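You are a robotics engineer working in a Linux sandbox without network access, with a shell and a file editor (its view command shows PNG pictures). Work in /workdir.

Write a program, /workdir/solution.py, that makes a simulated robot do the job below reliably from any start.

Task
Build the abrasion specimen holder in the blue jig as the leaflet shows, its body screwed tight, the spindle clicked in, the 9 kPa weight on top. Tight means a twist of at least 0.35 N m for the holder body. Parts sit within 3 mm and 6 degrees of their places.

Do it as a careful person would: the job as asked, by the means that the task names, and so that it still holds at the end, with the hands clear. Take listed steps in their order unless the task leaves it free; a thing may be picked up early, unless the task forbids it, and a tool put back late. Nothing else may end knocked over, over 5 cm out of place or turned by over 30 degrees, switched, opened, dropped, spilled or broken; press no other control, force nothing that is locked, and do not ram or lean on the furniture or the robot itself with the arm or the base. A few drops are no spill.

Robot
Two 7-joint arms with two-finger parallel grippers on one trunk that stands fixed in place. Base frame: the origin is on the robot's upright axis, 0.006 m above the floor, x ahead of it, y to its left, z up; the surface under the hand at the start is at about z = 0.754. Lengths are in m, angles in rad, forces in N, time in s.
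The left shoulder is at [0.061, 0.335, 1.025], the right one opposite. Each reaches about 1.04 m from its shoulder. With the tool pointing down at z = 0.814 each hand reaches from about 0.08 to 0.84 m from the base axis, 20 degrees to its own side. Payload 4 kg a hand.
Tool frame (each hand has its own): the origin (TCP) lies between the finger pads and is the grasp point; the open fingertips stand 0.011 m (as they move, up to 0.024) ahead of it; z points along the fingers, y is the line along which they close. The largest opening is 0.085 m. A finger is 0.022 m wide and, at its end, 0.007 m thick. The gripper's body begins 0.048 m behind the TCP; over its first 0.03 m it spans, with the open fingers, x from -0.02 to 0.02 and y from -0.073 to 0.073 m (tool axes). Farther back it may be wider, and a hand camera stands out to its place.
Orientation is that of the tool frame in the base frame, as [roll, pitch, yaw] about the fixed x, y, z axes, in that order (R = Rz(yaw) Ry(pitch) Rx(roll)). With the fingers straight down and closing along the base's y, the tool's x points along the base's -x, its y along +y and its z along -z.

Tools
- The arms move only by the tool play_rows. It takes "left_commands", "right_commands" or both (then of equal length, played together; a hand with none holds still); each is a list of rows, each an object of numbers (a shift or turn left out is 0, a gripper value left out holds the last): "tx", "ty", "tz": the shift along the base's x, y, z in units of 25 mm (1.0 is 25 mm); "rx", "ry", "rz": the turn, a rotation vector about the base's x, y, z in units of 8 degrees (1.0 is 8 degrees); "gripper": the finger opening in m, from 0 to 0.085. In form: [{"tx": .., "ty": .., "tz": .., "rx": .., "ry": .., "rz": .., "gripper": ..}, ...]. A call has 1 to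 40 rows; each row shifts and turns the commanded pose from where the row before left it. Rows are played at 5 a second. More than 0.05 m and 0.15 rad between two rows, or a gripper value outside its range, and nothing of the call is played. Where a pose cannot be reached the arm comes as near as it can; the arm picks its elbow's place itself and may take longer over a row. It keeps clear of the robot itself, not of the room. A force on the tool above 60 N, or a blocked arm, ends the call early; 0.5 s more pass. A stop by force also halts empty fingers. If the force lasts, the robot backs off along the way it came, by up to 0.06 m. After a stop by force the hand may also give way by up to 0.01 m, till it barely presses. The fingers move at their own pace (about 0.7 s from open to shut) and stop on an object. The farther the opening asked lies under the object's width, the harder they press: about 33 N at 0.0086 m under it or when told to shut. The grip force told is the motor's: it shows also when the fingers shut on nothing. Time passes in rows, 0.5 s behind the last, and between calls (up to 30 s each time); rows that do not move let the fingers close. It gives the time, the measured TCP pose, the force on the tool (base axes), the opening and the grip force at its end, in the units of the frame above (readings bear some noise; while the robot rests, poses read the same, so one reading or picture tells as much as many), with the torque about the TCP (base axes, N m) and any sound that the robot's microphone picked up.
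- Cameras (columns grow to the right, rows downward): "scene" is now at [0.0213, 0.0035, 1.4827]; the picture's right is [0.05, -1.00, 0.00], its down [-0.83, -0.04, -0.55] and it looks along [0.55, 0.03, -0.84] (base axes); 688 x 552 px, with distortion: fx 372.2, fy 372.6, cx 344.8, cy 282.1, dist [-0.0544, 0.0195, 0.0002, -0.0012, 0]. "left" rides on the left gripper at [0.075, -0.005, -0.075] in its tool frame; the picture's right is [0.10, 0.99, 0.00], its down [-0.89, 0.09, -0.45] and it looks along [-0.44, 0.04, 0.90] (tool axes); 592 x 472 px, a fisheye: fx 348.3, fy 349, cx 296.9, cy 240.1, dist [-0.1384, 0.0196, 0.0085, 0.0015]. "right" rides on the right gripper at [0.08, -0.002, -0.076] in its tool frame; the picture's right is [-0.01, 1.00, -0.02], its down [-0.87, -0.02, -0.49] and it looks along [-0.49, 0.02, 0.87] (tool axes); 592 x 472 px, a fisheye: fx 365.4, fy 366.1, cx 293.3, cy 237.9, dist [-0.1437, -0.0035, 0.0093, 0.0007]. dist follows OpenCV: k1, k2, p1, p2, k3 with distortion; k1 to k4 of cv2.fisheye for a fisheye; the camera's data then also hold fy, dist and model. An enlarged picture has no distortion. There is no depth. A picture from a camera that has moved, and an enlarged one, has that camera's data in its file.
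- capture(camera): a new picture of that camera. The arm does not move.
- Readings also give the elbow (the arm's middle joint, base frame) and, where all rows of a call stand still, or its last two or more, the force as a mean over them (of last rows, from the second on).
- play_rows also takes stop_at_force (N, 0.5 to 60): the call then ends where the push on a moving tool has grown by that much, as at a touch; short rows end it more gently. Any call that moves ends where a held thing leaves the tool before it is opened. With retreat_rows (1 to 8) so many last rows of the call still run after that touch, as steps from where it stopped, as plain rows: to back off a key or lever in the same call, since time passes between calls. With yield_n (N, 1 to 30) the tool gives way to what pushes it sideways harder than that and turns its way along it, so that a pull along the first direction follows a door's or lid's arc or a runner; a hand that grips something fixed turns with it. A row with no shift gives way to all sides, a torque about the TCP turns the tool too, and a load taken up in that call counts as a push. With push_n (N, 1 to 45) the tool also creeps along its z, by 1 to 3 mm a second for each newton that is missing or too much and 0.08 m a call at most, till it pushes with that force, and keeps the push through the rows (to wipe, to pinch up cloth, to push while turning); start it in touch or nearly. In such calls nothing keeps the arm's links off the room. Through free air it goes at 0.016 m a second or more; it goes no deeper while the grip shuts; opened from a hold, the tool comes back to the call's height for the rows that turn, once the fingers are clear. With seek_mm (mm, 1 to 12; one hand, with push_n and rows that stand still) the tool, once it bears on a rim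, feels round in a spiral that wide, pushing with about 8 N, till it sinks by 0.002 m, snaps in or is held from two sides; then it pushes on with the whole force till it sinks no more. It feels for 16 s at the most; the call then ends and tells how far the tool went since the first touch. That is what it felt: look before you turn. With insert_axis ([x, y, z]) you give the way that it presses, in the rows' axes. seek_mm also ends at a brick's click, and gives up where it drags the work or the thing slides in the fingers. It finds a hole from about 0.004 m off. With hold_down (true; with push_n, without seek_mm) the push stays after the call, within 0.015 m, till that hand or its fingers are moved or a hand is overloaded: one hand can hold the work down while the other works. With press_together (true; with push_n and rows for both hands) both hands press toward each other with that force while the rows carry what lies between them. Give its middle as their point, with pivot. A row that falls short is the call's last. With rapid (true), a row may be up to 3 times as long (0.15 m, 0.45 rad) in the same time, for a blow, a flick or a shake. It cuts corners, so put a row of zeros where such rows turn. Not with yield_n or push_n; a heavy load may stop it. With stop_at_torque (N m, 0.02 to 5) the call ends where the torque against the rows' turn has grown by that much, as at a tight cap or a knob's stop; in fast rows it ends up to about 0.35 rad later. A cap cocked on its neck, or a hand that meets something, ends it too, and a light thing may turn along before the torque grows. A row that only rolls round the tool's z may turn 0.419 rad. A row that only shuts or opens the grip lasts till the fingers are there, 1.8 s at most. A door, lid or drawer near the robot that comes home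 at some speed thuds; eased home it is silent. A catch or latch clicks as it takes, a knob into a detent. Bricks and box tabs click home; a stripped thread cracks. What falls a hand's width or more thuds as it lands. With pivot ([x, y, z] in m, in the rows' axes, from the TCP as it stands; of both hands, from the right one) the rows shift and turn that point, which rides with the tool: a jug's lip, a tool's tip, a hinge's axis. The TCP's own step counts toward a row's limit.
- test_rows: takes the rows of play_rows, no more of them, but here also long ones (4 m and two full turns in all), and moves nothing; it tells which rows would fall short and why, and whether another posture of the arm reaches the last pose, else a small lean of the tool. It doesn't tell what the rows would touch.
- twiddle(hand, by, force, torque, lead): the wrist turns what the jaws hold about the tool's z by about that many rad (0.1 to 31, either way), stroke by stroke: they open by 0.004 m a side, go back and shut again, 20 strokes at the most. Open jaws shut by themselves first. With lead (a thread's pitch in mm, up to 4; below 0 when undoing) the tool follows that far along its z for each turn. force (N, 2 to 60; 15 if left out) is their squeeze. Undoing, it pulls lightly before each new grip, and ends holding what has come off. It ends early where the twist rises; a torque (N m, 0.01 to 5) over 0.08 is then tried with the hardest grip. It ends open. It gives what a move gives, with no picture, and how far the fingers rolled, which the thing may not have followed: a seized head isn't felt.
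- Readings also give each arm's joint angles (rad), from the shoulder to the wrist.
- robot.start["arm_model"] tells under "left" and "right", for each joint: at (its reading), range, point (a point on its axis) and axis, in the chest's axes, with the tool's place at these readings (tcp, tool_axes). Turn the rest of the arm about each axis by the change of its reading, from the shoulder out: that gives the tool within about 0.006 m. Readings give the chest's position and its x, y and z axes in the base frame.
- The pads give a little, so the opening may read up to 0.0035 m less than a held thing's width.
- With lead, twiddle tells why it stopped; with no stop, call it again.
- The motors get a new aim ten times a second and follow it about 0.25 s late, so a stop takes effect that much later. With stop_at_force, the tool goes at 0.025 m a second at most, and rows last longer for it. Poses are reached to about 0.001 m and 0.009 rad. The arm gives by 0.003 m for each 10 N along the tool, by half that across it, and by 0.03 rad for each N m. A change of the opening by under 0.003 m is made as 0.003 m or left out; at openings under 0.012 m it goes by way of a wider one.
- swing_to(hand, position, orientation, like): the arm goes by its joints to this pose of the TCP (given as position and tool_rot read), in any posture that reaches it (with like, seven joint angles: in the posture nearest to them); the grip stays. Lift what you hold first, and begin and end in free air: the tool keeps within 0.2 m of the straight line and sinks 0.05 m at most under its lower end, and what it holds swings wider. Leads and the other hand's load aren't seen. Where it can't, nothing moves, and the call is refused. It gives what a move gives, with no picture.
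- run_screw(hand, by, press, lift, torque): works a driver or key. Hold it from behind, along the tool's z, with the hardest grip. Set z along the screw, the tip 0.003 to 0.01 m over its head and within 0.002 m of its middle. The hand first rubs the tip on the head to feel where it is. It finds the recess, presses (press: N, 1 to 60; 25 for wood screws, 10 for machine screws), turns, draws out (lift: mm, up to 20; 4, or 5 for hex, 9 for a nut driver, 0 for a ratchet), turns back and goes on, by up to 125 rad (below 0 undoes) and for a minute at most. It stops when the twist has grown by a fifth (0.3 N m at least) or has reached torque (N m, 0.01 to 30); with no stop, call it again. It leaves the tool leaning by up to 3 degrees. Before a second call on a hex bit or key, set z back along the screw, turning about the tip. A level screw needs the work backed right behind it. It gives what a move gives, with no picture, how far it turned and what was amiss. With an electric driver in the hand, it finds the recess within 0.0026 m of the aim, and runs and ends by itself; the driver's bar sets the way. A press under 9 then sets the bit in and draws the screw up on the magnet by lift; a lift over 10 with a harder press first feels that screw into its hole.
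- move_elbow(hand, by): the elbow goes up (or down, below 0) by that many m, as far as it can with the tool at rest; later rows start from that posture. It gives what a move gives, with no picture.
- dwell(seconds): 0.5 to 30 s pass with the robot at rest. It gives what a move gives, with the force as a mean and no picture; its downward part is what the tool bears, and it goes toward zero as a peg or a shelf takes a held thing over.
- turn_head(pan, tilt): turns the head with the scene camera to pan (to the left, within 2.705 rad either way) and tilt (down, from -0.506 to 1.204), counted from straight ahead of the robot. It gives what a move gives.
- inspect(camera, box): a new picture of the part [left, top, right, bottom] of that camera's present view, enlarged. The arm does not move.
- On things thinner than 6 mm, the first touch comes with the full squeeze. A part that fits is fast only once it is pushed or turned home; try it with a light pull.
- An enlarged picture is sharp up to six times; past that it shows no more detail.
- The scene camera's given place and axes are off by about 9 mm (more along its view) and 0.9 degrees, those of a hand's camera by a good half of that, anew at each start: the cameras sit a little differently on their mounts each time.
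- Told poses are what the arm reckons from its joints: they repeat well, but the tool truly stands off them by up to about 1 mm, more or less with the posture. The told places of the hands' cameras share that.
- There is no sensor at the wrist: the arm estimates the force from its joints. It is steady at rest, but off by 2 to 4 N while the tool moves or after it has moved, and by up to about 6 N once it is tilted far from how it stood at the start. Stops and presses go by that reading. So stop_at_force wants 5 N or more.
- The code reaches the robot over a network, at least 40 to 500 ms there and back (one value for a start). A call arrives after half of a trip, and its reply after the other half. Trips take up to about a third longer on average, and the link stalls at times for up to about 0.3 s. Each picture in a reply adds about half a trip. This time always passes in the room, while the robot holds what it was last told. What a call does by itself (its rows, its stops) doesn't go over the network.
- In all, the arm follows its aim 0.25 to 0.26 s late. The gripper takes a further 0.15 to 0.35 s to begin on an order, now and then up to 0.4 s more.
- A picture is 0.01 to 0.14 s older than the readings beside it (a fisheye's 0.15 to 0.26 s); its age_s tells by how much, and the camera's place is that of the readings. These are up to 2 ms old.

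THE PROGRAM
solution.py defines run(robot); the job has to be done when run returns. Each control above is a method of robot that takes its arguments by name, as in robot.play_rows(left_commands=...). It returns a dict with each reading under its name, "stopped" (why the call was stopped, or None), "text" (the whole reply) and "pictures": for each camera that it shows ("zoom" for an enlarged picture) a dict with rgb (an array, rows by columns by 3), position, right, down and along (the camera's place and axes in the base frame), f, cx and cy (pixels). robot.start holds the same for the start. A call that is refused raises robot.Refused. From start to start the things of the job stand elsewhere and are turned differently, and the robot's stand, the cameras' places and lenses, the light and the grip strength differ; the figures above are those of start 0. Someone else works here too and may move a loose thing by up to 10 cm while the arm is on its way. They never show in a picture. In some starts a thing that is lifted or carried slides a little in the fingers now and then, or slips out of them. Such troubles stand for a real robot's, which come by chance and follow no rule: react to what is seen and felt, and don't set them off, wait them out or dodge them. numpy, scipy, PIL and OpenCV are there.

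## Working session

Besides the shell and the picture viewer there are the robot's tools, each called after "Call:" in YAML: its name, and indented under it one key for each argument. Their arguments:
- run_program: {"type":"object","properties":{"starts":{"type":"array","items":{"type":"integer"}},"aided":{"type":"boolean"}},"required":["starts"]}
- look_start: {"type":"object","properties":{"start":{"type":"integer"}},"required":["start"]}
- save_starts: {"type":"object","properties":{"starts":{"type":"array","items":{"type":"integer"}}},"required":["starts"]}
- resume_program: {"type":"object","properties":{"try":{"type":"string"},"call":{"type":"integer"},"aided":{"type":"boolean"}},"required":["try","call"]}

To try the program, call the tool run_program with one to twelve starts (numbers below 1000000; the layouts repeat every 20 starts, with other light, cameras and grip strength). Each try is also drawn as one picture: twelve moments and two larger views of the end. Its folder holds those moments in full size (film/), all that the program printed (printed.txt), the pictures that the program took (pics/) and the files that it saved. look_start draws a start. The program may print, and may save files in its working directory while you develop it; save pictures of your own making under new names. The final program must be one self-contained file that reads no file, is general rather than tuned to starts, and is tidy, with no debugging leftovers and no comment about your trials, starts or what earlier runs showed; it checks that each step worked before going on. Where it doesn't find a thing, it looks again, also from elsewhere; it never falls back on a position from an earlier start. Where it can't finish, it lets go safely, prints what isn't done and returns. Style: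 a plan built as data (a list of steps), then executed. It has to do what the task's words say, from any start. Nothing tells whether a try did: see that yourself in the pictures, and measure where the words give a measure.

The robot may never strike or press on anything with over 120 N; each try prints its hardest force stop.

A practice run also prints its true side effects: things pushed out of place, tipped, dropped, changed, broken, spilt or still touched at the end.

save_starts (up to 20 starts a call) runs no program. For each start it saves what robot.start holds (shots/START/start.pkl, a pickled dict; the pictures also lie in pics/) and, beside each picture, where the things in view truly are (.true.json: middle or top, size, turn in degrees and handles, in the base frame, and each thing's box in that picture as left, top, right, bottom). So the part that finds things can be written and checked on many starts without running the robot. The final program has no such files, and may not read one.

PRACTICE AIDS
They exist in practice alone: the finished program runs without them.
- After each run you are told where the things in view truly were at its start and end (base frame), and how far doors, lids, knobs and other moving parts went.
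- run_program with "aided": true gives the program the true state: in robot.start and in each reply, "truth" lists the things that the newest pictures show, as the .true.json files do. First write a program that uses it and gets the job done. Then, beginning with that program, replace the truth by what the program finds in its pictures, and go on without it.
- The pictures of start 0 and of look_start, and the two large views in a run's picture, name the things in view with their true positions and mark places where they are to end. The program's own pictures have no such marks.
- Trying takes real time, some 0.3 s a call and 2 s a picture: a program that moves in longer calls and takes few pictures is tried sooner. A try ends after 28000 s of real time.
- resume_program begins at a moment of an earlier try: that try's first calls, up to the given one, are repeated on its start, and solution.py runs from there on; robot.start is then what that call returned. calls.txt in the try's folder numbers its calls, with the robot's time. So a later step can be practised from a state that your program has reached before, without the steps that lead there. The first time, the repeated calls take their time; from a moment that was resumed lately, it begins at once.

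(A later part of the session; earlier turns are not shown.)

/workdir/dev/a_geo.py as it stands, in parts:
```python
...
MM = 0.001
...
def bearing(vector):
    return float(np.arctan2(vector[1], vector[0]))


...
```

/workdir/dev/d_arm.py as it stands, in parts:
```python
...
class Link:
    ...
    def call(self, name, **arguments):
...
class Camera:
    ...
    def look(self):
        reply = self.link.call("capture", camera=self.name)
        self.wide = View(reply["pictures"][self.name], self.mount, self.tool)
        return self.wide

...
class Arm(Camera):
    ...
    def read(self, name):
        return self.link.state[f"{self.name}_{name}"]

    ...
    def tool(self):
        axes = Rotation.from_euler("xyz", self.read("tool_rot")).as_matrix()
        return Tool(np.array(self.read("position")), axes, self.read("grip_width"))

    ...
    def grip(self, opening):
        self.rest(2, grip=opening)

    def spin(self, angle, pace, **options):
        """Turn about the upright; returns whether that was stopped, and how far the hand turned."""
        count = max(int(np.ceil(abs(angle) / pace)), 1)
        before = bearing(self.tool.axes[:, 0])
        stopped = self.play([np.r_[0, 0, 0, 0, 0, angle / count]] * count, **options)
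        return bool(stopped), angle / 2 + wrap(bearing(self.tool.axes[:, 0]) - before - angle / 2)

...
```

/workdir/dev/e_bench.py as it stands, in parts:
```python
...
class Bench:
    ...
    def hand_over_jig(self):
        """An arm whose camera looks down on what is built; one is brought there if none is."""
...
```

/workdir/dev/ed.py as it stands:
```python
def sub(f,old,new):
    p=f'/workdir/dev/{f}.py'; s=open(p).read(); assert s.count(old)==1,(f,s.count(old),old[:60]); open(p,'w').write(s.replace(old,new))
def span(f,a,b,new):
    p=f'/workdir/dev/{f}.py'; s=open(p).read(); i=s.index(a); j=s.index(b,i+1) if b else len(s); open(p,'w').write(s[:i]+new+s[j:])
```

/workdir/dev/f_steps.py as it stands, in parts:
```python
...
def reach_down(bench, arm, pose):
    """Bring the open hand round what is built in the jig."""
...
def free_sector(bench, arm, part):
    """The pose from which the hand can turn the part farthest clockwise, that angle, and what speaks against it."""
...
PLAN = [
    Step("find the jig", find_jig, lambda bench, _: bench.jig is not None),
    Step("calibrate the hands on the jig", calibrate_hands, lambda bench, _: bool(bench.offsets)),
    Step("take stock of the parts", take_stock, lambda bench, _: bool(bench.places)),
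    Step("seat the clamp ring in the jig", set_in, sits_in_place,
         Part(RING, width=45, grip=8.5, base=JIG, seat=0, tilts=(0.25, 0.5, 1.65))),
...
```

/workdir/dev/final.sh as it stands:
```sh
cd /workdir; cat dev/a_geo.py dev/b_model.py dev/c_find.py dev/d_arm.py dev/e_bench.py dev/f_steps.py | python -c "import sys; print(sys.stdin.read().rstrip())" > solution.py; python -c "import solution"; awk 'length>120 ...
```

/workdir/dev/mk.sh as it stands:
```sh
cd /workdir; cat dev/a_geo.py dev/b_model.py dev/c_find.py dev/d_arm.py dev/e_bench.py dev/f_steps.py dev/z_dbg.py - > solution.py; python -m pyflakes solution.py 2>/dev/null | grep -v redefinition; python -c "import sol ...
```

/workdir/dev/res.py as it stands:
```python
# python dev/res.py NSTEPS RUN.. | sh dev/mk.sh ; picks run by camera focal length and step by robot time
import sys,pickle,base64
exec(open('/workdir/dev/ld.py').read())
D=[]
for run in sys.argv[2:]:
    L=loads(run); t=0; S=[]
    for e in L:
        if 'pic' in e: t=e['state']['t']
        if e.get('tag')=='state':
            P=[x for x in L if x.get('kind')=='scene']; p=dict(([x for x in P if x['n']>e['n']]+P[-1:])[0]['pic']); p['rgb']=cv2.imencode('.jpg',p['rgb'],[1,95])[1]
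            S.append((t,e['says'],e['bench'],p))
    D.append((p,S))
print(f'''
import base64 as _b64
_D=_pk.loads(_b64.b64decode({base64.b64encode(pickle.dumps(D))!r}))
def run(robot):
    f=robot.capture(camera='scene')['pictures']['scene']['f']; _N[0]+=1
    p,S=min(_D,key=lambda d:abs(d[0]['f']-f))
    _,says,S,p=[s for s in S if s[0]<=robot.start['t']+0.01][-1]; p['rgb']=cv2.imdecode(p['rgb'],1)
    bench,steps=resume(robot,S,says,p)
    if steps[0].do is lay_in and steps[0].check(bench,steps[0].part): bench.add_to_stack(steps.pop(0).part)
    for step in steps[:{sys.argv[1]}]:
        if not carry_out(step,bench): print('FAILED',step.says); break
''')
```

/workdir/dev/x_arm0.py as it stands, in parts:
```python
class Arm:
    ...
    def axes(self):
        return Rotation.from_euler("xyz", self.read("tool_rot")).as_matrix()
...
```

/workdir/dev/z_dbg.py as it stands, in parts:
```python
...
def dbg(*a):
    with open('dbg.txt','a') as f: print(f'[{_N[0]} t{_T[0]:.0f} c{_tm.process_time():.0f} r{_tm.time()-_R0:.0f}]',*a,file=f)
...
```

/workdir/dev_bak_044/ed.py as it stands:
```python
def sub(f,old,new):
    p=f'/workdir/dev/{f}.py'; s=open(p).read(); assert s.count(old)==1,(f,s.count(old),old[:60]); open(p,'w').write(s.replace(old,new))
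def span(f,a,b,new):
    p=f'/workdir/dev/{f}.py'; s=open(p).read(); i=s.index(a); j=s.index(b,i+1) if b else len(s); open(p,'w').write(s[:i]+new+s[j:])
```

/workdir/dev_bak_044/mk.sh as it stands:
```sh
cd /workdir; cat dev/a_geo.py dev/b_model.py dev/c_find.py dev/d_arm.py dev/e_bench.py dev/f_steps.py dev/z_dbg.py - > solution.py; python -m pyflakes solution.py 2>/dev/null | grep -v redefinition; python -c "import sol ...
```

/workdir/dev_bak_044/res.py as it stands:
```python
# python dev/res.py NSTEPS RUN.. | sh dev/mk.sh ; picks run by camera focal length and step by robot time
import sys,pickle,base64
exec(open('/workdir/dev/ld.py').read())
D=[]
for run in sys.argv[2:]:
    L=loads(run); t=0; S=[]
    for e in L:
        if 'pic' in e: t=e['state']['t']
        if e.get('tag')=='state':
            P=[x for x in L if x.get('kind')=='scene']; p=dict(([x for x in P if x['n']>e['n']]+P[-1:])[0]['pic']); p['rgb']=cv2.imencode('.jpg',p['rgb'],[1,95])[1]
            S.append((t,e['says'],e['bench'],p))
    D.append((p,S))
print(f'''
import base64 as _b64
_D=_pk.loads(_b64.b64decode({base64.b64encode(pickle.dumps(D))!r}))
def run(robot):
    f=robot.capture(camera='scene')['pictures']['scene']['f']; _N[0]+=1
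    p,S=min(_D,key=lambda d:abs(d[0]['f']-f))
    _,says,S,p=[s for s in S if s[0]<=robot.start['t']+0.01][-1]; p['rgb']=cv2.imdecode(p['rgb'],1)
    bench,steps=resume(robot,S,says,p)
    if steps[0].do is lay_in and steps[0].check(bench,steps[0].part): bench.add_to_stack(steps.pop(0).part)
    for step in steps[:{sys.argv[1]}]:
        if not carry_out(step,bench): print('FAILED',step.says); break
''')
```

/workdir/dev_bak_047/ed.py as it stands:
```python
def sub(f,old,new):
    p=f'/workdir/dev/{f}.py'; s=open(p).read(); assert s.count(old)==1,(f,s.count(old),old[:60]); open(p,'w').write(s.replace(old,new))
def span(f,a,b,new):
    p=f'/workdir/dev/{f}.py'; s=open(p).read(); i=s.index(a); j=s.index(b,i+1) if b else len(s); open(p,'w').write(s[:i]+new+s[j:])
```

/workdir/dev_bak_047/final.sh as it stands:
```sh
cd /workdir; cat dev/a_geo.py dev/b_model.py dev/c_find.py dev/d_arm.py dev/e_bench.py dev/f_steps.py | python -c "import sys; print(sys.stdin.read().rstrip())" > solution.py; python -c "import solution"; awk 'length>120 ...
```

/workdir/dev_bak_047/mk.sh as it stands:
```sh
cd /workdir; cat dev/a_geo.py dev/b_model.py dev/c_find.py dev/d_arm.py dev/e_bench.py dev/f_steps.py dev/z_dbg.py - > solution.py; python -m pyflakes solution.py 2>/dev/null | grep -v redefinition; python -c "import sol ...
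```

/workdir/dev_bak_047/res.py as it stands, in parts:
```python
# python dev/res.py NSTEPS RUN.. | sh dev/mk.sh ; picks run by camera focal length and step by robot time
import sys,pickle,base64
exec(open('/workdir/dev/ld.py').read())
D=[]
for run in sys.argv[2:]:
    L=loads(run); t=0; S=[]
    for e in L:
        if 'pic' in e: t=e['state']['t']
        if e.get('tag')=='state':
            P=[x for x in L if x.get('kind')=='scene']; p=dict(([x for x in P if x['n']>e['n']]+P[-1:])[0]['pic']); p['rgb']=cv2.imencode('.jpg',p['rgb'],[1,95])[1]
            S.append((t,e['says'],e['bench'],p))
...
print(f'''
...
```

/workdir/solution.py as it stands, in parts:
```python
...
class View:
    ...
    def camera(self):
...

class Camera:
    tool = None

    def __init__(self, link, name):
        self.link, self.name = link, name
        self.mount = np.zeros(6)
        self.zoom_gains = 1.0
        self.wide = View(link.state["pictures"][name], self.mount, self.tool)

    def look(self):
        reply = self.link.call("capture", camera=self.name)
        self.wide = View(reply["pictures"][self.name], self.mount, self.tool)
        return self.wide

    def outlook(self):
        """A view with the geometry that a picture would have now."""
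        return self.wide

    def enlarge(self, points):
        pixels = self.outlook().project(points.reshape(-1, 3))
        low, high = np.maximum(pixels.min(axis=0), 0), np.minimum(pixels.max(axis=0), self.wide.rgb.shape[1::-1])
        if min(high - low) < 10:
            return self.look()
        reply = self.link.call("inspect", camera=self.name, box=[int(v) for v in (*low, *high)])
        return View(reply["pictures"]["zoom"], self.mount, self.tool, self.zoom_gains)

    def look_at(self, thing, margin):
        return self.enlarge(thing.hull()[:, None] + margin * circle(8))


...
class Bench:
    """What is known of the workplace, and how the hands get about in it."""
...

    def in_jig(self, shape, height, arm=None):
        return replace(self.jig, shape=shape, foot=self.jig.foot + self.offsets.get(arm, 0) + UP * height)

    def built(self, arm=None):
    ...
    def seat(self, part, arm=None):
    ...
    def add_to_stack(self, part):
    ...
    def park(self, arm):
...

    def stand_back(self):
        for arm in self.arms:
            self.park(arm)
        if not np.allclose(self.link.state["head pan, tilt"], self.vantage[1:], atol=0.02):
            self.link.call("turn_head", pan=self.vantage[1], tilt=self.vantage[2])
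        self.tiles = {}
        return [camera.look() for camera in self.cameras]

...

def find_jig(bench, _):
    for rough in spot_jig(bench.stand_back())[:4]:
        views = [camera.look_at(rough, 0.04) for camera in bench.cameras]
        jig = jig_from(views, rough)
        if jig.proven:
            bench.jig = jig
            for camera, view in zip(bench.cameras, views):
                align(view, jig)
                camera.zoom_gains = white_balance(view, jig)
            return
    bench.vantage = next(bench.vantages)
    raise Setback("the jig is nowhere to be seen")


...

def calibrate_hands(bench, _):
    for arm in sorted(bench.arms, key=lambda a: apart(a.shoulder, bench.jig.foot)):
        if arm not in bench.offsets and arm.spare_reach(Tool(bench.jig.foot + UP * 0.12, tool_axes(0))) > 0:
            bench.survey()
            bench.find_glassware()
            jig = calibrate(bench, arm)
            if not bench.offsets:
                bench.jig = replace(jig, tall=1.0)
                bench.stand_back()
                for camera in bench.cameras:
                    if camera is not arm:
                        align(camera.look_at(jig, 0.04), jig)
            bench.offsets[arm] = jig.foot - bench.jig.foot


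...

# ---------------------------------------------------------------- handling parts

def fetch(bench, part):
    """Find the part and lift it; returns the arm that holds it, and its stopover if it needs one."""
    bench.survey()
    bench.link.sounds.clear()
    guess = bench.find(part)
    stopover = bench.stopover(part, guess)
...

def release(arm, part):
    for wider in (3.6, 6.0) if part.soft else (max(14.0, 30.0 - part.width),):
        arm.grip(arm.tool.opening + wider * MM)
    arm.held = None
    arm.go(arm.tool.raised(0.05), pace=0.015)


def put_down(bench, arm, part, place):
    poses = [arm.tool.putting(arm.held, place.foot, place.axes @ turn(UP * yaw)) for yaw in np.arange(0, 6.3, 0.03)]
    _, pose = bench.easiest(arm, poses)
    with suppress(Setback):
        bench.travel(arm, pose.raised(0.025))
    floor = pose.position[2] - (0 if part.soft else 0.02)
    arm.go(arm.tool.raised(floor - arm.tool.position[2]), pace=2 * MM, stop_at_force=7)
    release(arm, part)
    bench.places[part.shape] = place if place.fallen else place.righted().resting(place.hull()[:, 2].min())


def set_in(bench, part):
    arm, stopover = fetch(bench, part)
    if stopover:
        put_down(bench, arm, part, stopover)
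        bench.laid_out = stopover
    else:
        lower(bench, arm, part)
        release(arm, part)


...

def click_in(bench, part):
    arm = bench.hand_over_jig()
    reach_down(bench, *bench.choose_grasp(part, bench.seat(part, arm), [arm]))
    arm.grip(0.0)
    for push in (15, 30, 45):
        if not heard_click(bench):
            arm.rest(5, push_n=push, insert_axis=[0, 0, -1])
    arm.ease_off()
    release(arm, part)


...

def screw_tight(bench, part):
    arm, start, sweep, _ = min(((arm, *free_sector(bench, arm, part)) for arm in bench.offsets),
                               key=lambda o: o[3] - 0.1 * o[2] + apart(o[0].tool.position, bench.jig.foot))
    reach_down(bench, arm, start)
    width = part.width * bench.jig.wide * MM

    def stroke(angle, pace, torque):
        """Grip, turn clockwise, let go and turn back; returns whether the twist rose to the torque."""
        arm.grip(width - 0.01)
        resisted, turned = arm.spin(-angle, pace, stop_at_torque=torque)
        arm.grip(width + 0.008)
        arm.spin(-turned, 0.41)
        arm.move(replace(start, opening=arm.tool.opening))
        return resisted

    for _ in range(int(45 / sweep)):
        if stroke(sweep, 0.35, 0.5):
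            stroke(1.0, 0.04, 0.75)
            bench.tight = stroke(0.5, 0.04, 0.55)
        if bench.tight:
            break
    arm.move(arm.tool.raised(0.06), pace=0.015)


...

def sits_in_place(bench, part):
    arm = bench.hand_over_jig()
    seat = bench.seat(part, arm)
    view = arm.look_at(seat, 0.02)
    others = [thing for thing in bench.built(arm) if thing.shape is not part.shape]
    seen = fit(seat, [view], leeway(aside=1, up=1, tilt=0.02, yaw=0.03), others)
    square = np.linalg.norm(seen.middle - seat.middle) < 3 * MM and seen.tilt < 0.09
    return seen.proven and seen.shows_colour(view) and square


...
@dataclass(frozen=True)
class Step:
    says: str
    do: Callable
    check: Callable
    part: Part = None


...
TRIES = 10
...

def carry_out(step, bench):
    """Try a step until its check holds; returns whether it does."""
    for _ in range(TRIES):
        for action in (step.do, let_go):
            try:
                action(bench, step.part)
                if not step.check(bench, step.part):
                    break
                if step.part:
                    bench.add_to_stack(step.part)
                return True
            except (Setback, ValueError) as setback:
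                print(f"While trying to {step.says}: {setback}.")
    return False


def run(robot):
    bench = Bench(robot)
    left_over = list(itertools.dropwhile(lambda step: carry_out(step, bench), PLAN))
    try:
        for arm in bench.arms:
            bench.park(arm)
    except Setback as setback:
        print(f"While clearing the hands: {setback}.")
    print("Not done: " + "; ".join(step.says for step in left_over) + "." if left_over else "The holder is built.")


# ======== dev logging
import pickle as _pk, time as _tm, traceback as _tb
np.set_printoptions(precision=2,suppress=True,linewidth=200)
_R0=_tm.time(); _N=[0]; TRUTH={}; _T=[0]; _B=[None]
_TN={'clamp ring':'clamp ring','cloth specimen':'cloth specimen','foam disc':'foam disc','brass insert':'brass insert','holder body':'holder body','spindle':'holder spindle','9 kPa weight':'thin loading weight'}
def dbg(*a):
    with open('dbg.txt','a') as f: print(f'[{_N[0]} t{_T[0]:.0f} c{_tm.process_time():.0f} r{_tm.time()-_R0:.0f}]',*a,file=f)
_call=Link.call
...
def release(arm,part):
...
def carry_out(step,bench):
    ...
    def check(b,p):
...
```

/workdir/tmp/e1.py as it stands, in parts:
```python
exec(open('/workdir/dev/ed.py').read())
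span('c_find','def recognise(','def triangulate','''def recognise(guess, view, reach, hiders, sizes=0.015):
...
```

```bash
cd /workdir && grep -h "== stand the spindle" runs/047_start7700/dbg.txt runs/047_start112/dbg.txt runs/047_start109/dbg.txt; cat > dev/x_tight.py <<'EOF'
def _probe(bench, _):
    part=[s.part for s in PLAN if s.do is screw_tight][0]
    arm=bench.hand_over_jig(); start,sweep,_=free_sector(bench,arm,part)
    reach_down(bench,arm,start)
    def rd():
        bench.link.call('dwell',seconds=0.5); arm.look(); return 'hand %.3f tq %.2f body %s'%(bearing(arm.tool.axes[:,0]),arm.read('ft_torque')[2],TRUTH['holder body']['yaw'])+' ring %s'%TRUTH.get('clamp ring',{}).get('yaw')
    dbg('TEST free',rd())
    arm.spin(-0.06,0.03); dbg('TEST free cw',rd())
    arm.grip(part.width*bench.jig.wide*MM-0.01); dbg('TEST grip',rd())
    for i in range(12):
        arm.spin(-0.035,0.02); dbg('TEST',i,rd())
    arm.grip(0.07); dbg('TEST open',rd())
PLAN[9]=replace(PLAN[9],do=_probe,check=lambda b,p:True)
EOF
(python dev/res.py 1 047_start7700 047_start112 047_start109; cat dev/x_tight.py) | sh dev/mk.sh
```

```text
[312 t458 c40 r648] == stand the spindle in the body
[351 t709 c43 r865] == stand the spindle in the body
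[344 t511 c43 r772] == stand the spindle in the body
```

Call:
resume_program:
  try: "047_start7700"
  call: 312
  aided: true

```text
start 7700: the program ran to its end; ended at 527 s after 64 calls; force stops 0; side effects: the hand isn't clear of wh ring; picture: runs/048_start7700/film.png
truly, at the start (base frame, m): clamp ring middle [0.434, 0.087, 0.763], turned 32.0 degrees; cloth specimen middle [0.583, 0.218, 0.78], turned -99.0 degrees; foam disc middle [0.594, 0.284, 0.781], turned -99.0 degrees; brass insert middle [0.384, 0.18, 0.768], turned -34.0 degrees; thin loading weight middle [0.607, -0.146, 0.765], turned -100.0 degrees; holder body middle [0.513, -0.147, 0.775], turned -165.0 degrees; holder spindle middle [0.575, 0.165, 0.824], turned -99.0 degrees; disc stand middle [0.585, 0.23, 0.77], turned -99.0 degrees; small spray bottle middle [0.674, 0.444, 0.874], turned 84.0 degrees; thick loading weight middle [0.537, -0.243, 0.77], turned -66.0 degrees; label middle [0.444, 0.554, 0.834], turned -80.0 degrees; label feeder middle [0.489, 0.562, 0.794], turned -80.0 degrees
truly, at the end (base frame, m): clamp ring middle [0.568, 0.037, 0.774], turned -23.0 degrees; brass insert middle [0.568, 0.037, 0.786], turned -56.0 degrees; thin loading weight middle [0.607, -0.146, 0.765], turned -100.0 degrees; holder body middle [0.568, 0.037, 0.795], turned -82.0 degrees; holder spindle middle [0.575, 0.165, 0.824], turned -99.0 degrees; disc stand middle [0.585, 0.23, 0.77], turned -99.0 degrees; leaflet middle [0.843, 0.088, 0.896], turned -92.0 degrees; thick loading weight middle [0.537, -0.243, 0.77], turned -66.0 degrees; small spray bottle middle [0.674, 0.444, 0.874], turned 84.0 degrees
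truly, parts that move: blue mailer right lid wing turns from 90 (shut) to 0 (open) degrees: 0 at the start, 0 to 0 on the way, 0 at the end
```

Call:
resume_program:
  try: "047_start112"
  call: 351
  aided: true

```text
start 112: the program ran to its end; ended at 804 s after 64 calls; force stops 0; side effects: the hand isn't clear of wh ring; picture: runs/049_start112/film.png
truly, at the start (base frame, m): clamp ring middle [0.492, 0.084, 0.729], turned -48.0 degrees; cloth specimen middle [0.689, 0.102, 0.743], turned -79.0 degrees; foam disc middle [0.677, 0.163, 0.743], turned -79.0 degrees; brass insert middle [0.423, -0.07, 0.732], turned -24.0 degrees; thin loading weight middle [0.468, -0.147, 0.73], turned 2.0 degrees; holder body middle [0.687, -0.052, 0.738], turned -148.0 degrees; holder spindle middle [0.699, 0.053, 0.78], turned -79.0 degrees; reagent jar middle [0.597, -0.212, 0.782], turned -119.0 degrees; label middle [0.672, 0.388, 0.791], turned -104.0 degrees; thick loading weight middle [0.476, -0.248, 0.735], turned -91.0 degrees; disc stand middle [0.687, 0.113, 0.734], turned -79.0 degrees; label feeder middle [0.711, 0.378, 0.756], turned -104.0 degrees; water head tank middle [0.836, 0.274, 0.782], turned 41.0 degrees; blue mailer right inner wall middle [0.669, 0.506, 0.722], turned to 0.0 degrees (shut 90.0, open 0.0); leaflet middle [0.842, -0.101, 0.845], turned -101.0 degrees
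truly, at the end (base frame, m): clamp ring middle [0.592, -0.052, 0.737], turned -47.0 degrees; brass insert middle [0.593, -0.052, 0.747], turned -1.0 degrees; thin loading weight middle [0.468, -0.147, 0.73], turned 2.0 degrees; holder body middle [0.592, -0.052, 0.756], turned 66.0 degrees; holder spindle middle [0.699, 0.053, 0.78], turned -79.0 degrees; reagent jar middle [0.597, -0.212, 0.782], turned -119.0 degrees; disc stand middle [0.687, 0.113, 0.734], turned -79.0 degrees; thick loading weight middle [0.476, -0.248, 0.735], turned -91.0 degrees; leaflet middle [0.842, -0.101, 0.845], turned -101.0 degrees; water head tank middle [0.836, 0.274, 0.782], turned 41.0 degrees; label feeder middle [0.711, 0.378, 0.756], turned -104.0 degrees; label middle [0.672, 0.388, 0.791], turned -104.0 degrees
truly, parts that move: blue mailer right inner wall turns from 90 (shut) to 0 (open) degrees: 0 at the start, 0 to 0 on the way, 0 at the end; blue mailer right wall top turns from 90 (shut) to 0 (open) degrees: 0 at the start, 0 to 0 on the way, 0 at the end; blue mailer right outer wall turns from 90 (shut) to 0 (open) degrees: -0 at the start, -0 to -0 on the way, -0 at the end; blue mailer right back ear turns from 90 (shut) to 0 (open) degrees: 0 at the start, 0 to 0 on the way, 0 at the end
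```

```bash
cd /workdir && for d in runs/048_start* runs/049_start*; do echo $d; grep "TEST\|heard\|SETB" $d/dbg.txt | cut -d']' -f2-; done
```

```text
runs/048_start7700
 TEST free hand 1.266 tq -0.01 body -68.0 ring -21.0
 TEST free cw hand 1.206 tq 0.04 body -68.0 ring -21.0
 TEST grip hand 1.206 tq 0.01 body -68.0 ring -21.0
 TEST 0 hand 1.179 tq 0.17 body -70.0 ring -23.0
 TEST 1 hand 1.152 tq 0.47 body -70.0 ring -23.0
 TEST 2 hand 1.115 tq 0.46 body -70.0 ring -23.0
 TEST 3 hand 1.077 tq 0.48 body -71.0 ring -23.0
 TEST 4 hand 1.038 tq 0.30 body -71.0 ring -23.0
 TEST 5 hand 1.009 tq 0.63 body -71.0 ring -23.0
 TEST 6 hand 0.976 tq 0.64 body -73.0 ring -23.0
 TEST 7 hand 0.944 tq 0.67 body -75.0 ring -23.0
 TEST 8 hand 0.913 tq 0.67 body -77.0 ring -23.0
 TEST 9 hand 0.878 tq 0.53 body -79.0 ring -23.0
 TEST 10 hand 0.845 tq 0.67 body -80.0 ring -23.0
 TEST 11 hand 0.810 tq 0.66 body -82.0 ring -23.0
 TEST open hand 0.791 tq -0.04 body -82.0 ring -23.0
runs/049_start112
 TEST free hand 3.093 tq 0.25 body 76.0 ring -45.0
 TEST free cw hand 3.030 tq 0.16 body 76.0 ring -45.0
 TEST grip hand 3.030 tq 0.16 body 76.0 ring -45.0
 TEST 0 hand 3.000 tq 0.18 body 74.0 ring -47.0
 TEST 1 hand 2.976 tq 0.65 body 73.0 ring -47.0
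 TEST 2 hand 2.943 tq 0.66 body 72.0 ring -47.0
 TEST 3 hand 2.906 tq 0.74 body 71.0 ring -47.0
 TEST 4 hand 2.871 tq 0.77 body 70.0 ring -47.0
 TEST 5 hand 2.836 tq 0.79 body 69.0 ring -47.0
 TEST 6 hand 2.796 tq 0.60 body 69.0 ring -47.0
 TEST 7 hand 2.766 tq 0.58 body 68.0 ring -47.0
 TEST 8 hand 2.733 tq 0.64 body 67.0 ring -47.0
 TEST 9 hand 2.695 tq 0.67 body 67.0 ring -47.0
 TEST 10 hand 2.660 tq 0.50 body 67.0 ring -47.0
 TEST 11 hand 2.621 tq 0.58 body 66.0 ring -47.0
 TEST open hand 2.613 tq 0.32 body 66.0 ring -47.0
```

```bash
cd /workdir; cat > dev/x_tight.py <<'EOF'
def _probe(bench, _):
    part=[s.part for s in PLAN if s.do is screw_tight][0]
    arm=bench.hand_over_jig(); start,sweep,_=free_sector(bench,arm,part)
    reach_down(bench,arm,start)
    def rd():
        a=arm.read('ft_torque')[2]; bench.link.call('dwell',seconds=0.5); b=arm.read('ft_torque')[2]; arm.look(); return 'h %.2f tq %.2f %.2f rel %d g %.1f %.0f'%(bearing(arm.tool.axes[:,0]),a,b,TRUTH['holder body']['yaw']-TRUTH['clamp ring']['yaw'],arm.tool.opening*1000,arm.read('grasp_force'))
    arm.spin(-0.8,0.2); dbg('TEST free',rd())
    arm.grip(0); arm.spin(0.8,0.05); dbg('TEST undone',rd())
    for i in range(20):
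        arm.spin(-0.11,0.04); dbg('TEST',rd())
    arm.grip(0.07); dbg('TEST open',rd())
PLAN[9]=replace(PLAN[9],do=_probe,check=lambda b,p:True)
EOF
(python dev/res.py 1 047_start7700 047_start112 047_start109; cat dev/x_tight.py) | sh dev/mk.sh
```

```text
(no output)
```

Call:
resume_program:
  try: "047_start7700"
  call: 312
  aided: true

```text
start 7700: the program ran to its end; ended at 554 s after 87 calls; force stops 0; side effects: the hand isn't clear of wh ring; picture: runs/050_start7700/film.png
truly, at the start (base frame, m): clamp ring middle [0.434, 0.087, 0.763], turned 32.0 degrees; cloth specimen middle [0.583, 0.218, 0.78], turned -99.0 degrees; foam disc middle [0.594, 0.284, 0.781], turned -99.0 degrees; brass insert middle [0.384, 0.18, 0.768], turned -34.0 degrees; thin loading weight middle [0.607, -0.146, 0.765], turned -100.0 degrees; holder body middle [0.513, -0.147, 0.775], turned -165.0 degrees; holder spindle middle [0.575, 0.165, 0.824], turned -99.0 degrees; disc stand middle [0.585, 0.23, 0.77], turned -99.0 degrees; small spray bottle middle [0.674, 0.444, 0.874], turned 84.0 degrees; thick loading weight middle [0.537, -0.243, 0.77], turned -66.0 degrees; label middle [0.444, 0.554, 0.834], turned -80.0 degrees; label feeder middle [0.489, 0.562, 0.794], turned -80.0 degrees
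truly, at the end (base frame, m): clamp ring middle [0.568, 0.037, 0.774], turned -23.0 degrees; brass insert middle [0.568, 0.037, 0.785], turned -60.0 degrees; thin loading weight middle [0.607, -0.146, 0.765], turned -100.0 degrees; holder body middle [0.568, 0.037, 0.795], turned -113.0 degrees; holder spindle middle [0.575, 0.165, 0.824], turned -99.0 degrees; disc stand middle [0.585, 0.23, 0.77], turned -99.0 degrees; leaflet middle [0.843, 0.088, 0.896], turned -92.0 degrees; thick loading weight middle [0.537, -0.243, 0.77], turned -66.0 degrees; small spray bottle middle [0.674, 0.444, 0.874], turned 84.0 degrees
```

Call:
resume_program:
  try: "047_start112"
  call: 351
  aided: true

```text
start 112: the program ran to its end; ended at 837 s after 85 calls; force stops 0; side effects: the hand isn't clear of wh ring; picture: runs/051_start112/film.png
truly, at the start (base frame, m): clamp ring middle [0.492, 0.084, 0.729], turned -48.0 degrees; cloth specimen middle [0.689, 0.102, 0.743], turned -79.0 degrees; foam disc middle [0.677, 0.163, 0.743], turned -79.0 degrees; brass insert middle [0.423, -0.07, 0.732], turned -24.0 degrees; thin loading weight middle [0.468, -0.147, 0.73], turned 2.0 degrees; holder body middle [0.687, -0.052, 0.738], turned -148.0 degrees; holder spindle middle [0.699, 0.053, 0.78], turned -79.0 degrees; reagent jar middle [0.597, -0.212, 0.782], turned -119.0 degrees; label middle [0.672, 0.388, 0.791], turned -104.0 degrees; thick loading weight middle [0.476, -0.248, 0.735], turned -91.0 degrees; disc stand middle [0.687, 0.113, 0.734], turned -79.0 degrees; label feeder middle [0.711, 0.378, 0.756], turned -104.0 degrees; water head tank middle [0.836, 0.274, 0.782], turned 41.0 degrees; blue mailer right inner wall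 middle [0.669, 0.506, 0.722], turned to 0.0 degrees (shut 90.0, open 0.0); leaflet middle [0.842, -0.101, 0.845], turned -101.0 degrees
truly, at the end (base frame, m): clamp ring middle [0.592, -0.052, 0.737], turned -47.0 degrees; brass insert middle [0.593, -0.052, 0.747], turned -5.0 degrees; thin loading weight middle [0.468, -0.147, 0.73], turned 2.0 degrees; holder body middle [0.592, -0.052, 0.756], turned 50.0 degrees; holder spindle middle [0.699, 0.053, 0.78], turned -79.0 degrees; reagent jar middle [0.597, -0.212, 0.782], turned -119.0 degrees; disc stand middle [0.687, 0.113, 0.734], turned -79.0 degrees; thick loading weight middle [0.476, -0.248, 0.735], turned -91.0 degrees; leaflet middle [0.842, -0.101, 0.845], turned -101.0 degrees; water head tank middle [0.836, 0.274, 0.782], turned 41.0 degrees; label feeder middle [0.711, 0.378, 0.756], turned -104.0 degrees; label middle [0.672, 0.388, 0.791], turned -104.0 degrees
truly, parts that move: blue mailer right inner wall turns from 90 (shut) to 0 (open) degrees: 0 at the start, 0 to 0 on the way, 0 at the end
```

```bash
cd /workdir && paste <(grep "TEST\|heard\|SETB" runs/050_start*/dbg.txt | cut -d']' -f2- | sed 's/TEST//') <(grep "TEST\|heard\|SETB" runs/051_start*/dbg.txt | cut -d']' -f2- | sed 's/TEST//')
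```

```text
  free h 0.47 tq -0.13 -0.12 rel -47 g 73.3 0	  free h 2.29 tq 0.34 0.24 rel 121 g 69.2 0
  undone h 1.26 tq -0.32 -0.25 rel -13 g 57.6 30	  undone h 3.09 tq -0.04 0.22 rel 164 g 54.5 32
  h 1.16 tq 0.06 0.00 rel -13 g 57.6 30	  h 2.99 tq 0.33 0.30 rel 163 g 54.5 31
  h 1.05 tq 0.28 0.18 rel -20 g 57.6 30	  h 2.88 tq 0.51 0.34 rel 160 g 53.6 30
  h 0.94 tq 0.38 0.25 rel -26 g 57.6 30	  h 2.77 tq 0.58 0.38 rel 153 g 53.6 30
  h 0.84 tq 0.39 0.26 rel -32 g 57.6 30	  h 2.66 tq 0.64 0.47 rel 148 g 53.6 30
  h 0.73 tq 0.44 0.27 rel -38 g 57.6 30	  h 2.55 tq 0.68 0.48 rel 141 g 53.6 30
  h 0.62 tq 0.64 0.43 rel -45 g 57.6 30	  h 2.44 tq 0.78 0.55 rel 135 g 53.6 31
  h 0.51 tq 0.66 0.49 rel -51 g 57.6 30	  h 2.33 tq 0.85 0.57 rel 129 g 53.6 30
  h 0.41 tq 0.67 0.43 rel -57 g 57.6 30	  h 2.23 tq 0.94 0.70 rel 123 g 53.6 30
  h 0.30 tq 0.73 0.50 rel -63 g 57.6 30	  h 2.12 tq 1.02 0.74 rel 117 g 53.6 30
  h 0.19 tq 1.08 0.85 rel -69 g 57.6 30	  h 2.01 tq 1.22 0.92 rel 111 g 53.6 29
  h 0.09 tq 0.96 0.75 rel -75 g 57.6 30	  h 1.90 tq 1.19 0.87 rel 105 g 54.1 30
  h -0.02 tq 1.13 0.85 rel -81 g 57.6 30	  h 1.79 tq 0.79 0.54 rel 101 g 54.5 31
  h -0.13 tq 1.01 0.78 rel -86 g 58.0 31	  h 1.68 tq 0.93 0.76 rel 100 g 54.7 32
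  h -0.25 tq 0.71 0.52 rel -87 g 58.9 34	  h 1.56 tq 0.83 0.73 rel 100 g 54.7 32
  h -0.36 tq 0.68 0.55 rel -87 g 59.2 34	  h 1.45 tq 0.29 0.25 rel 100 g 54.5 32
  h -0.48 tq 0.55 0.49 rel -88 g 58.9 33	  h 1.35 tq 1.04 0.88 rel 99 g 53.6 29
  h -0.59 tq 0.41 0.32 rel -88 g 57.6 30	  h 1.24 tq 0.98 0.73 rel 98 g 54.7 32
  h -0.69 tq 1.04 0.80 rel -89 g 58.3 32	  h 1.13 tq 0.78 0.61 rel 97 g 54.7 32
  h -0.80 tq 0.55 0.44 rel -90 g 59.2 34	  h 1.01 tq 0.73 0.63 rel 97 g 54.7 32
  h -0.92 tq 0.43 0.36 rel -90 g 58.9 34	  h 0.90 tq 0.43 0.40 rel 97 g 54.1 30
  open h -0.93 tq 0.00 -0.01 rel -90 g 70.4 0	  open h 0.89 tq 0.21 0.21 rel 97 g 70.4 0
```

```bash
cd /workdir; python - <<'EOF'
exec(open('dev/ed.py').read())
sub('f_steps',"""# ---------------------------------------------------------------- handling parts

""","""# ---------------------------------------------------------------- handling parts

# Twists in N m as the arm reckons them; that is rough, so they lie well above the 0.35 N m that counts as tight.
SNUG_TWIST, TIGHTENING_TWIST, PROVING_TWIST = 0.5, 0.85, 0.6


""")
sub('f_steps',"""        if stroke(sweep, 0.35, 0.5):
            stroke(1.0, 0.04, 0.75)
            bench.tight = stroke(0.5, 0.04, 0.55)""","""        if stroke(sweep, 0.35, SNUG_TWIST):
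            stroke(1.0, 0.04, TIGHTENING_TWIST)
            bench.tight = stroke(0.5, 0.04, PROVING_TWIST)""")
def doc(f,head,text,ind=4): sub(f,head+"\n",head+"\n"+" "*ind+'"""'+text+'"""\n')
doc('f_steps',"def find_jig(bench, _):","Find the jig with all cameras, and bring them to agree on its place and on what is grey.")
doc('f_steps',"def calibrate_hands(bench, _):","Calibrate each arm that reaches the jig; the nearest one's place for the jig counts for all.")
doc('f_steps',"def release(arm, part):","Open the fingers, in two small steps for a soft disc, and rise.")
doc('f_steps',"def put_down(bench, arm, part, place):","Put the held part down outside the jig.")
doc('f_steps',"def set_in(bench, part):","Set a rigid part in its place; one that lies on its side is first laid out for a better grip.")
doc('f_steps',"def click_in(bench, part):","Push the part straight down, harder each time, till it is heard to click.")
doc('f_steps',"def screw_tight(bench, part):","Run the part down its thread in quick strokes, tighten it slowly, and try it again from a new grip.")
doc('f_steps',"def sits_in_place(bench, part):","Whether a hand's camera sees the part within 3 mm and 5 degrees of its seat.")
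doc('f_steps',"class Step:","What a step is called, how it is done and checked (both take the bench and the part), and its part.")
doc('d_arm',"class Camera:","One of the robot's cameras, with its corrections and its newest whole picture.")
doc('e_bench',"    def stand_back(self):","Park both hands, and take a picture of the table with each camera.",8)
doc('e_bench',"    def in_jig(self, shape, height, arm=None):","A thing at this height over the floor of the jig's pocket; with an arm, as that arm reckons places.",8)
span('f_steps',"def carry_out(step, bench):",None,'''def carry_out(step, bench):
    """Try a step until its check holds; returns whether it does. After a setback the hands let go before the check."""
    for _ in range(TRIES):
        for action in (step.do, let_go):
            try:
                action(bench, step.part)
                if not step.check(bench, step.part):
                    break
                if step.part:
                    bench.add_to_stack(step.part)
                return True
            except (Setback, ValueError) as setback:
                print(f"While trying to {step.says}: {setback}.")
    return False


def clear_hands(bench):
    for arm in bench.arms:
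        try:
            bench.park(arm)
        except Setback as setback:
            print(f"While clearing the {arm.name} hand: {setback}.")


def run(robot):
    bench = Bench(robot)
    to_do = list(PLAN)
    while to_do and carry_out(to_do[0], bench):
        to_do.pop(0)
    clear_hands(bench)
    print("Not done: " + "; ".join(step.says for step in to_do) + "." if to_do else "The holder is built.")


''')
sub('f_steps',"""                if not step.check(bench, step.part):
                    break
""","""                if not step.check(bench, step.part):
                    print(f"Still to do: {step.says}.")
                    break
""")
EOF
sh dev/final.sh; grep -n "open(\|truth\|dbg\|pickle" solution.py; cp solution.py solution_final_052.py
```

```text
1889 solution.py
```

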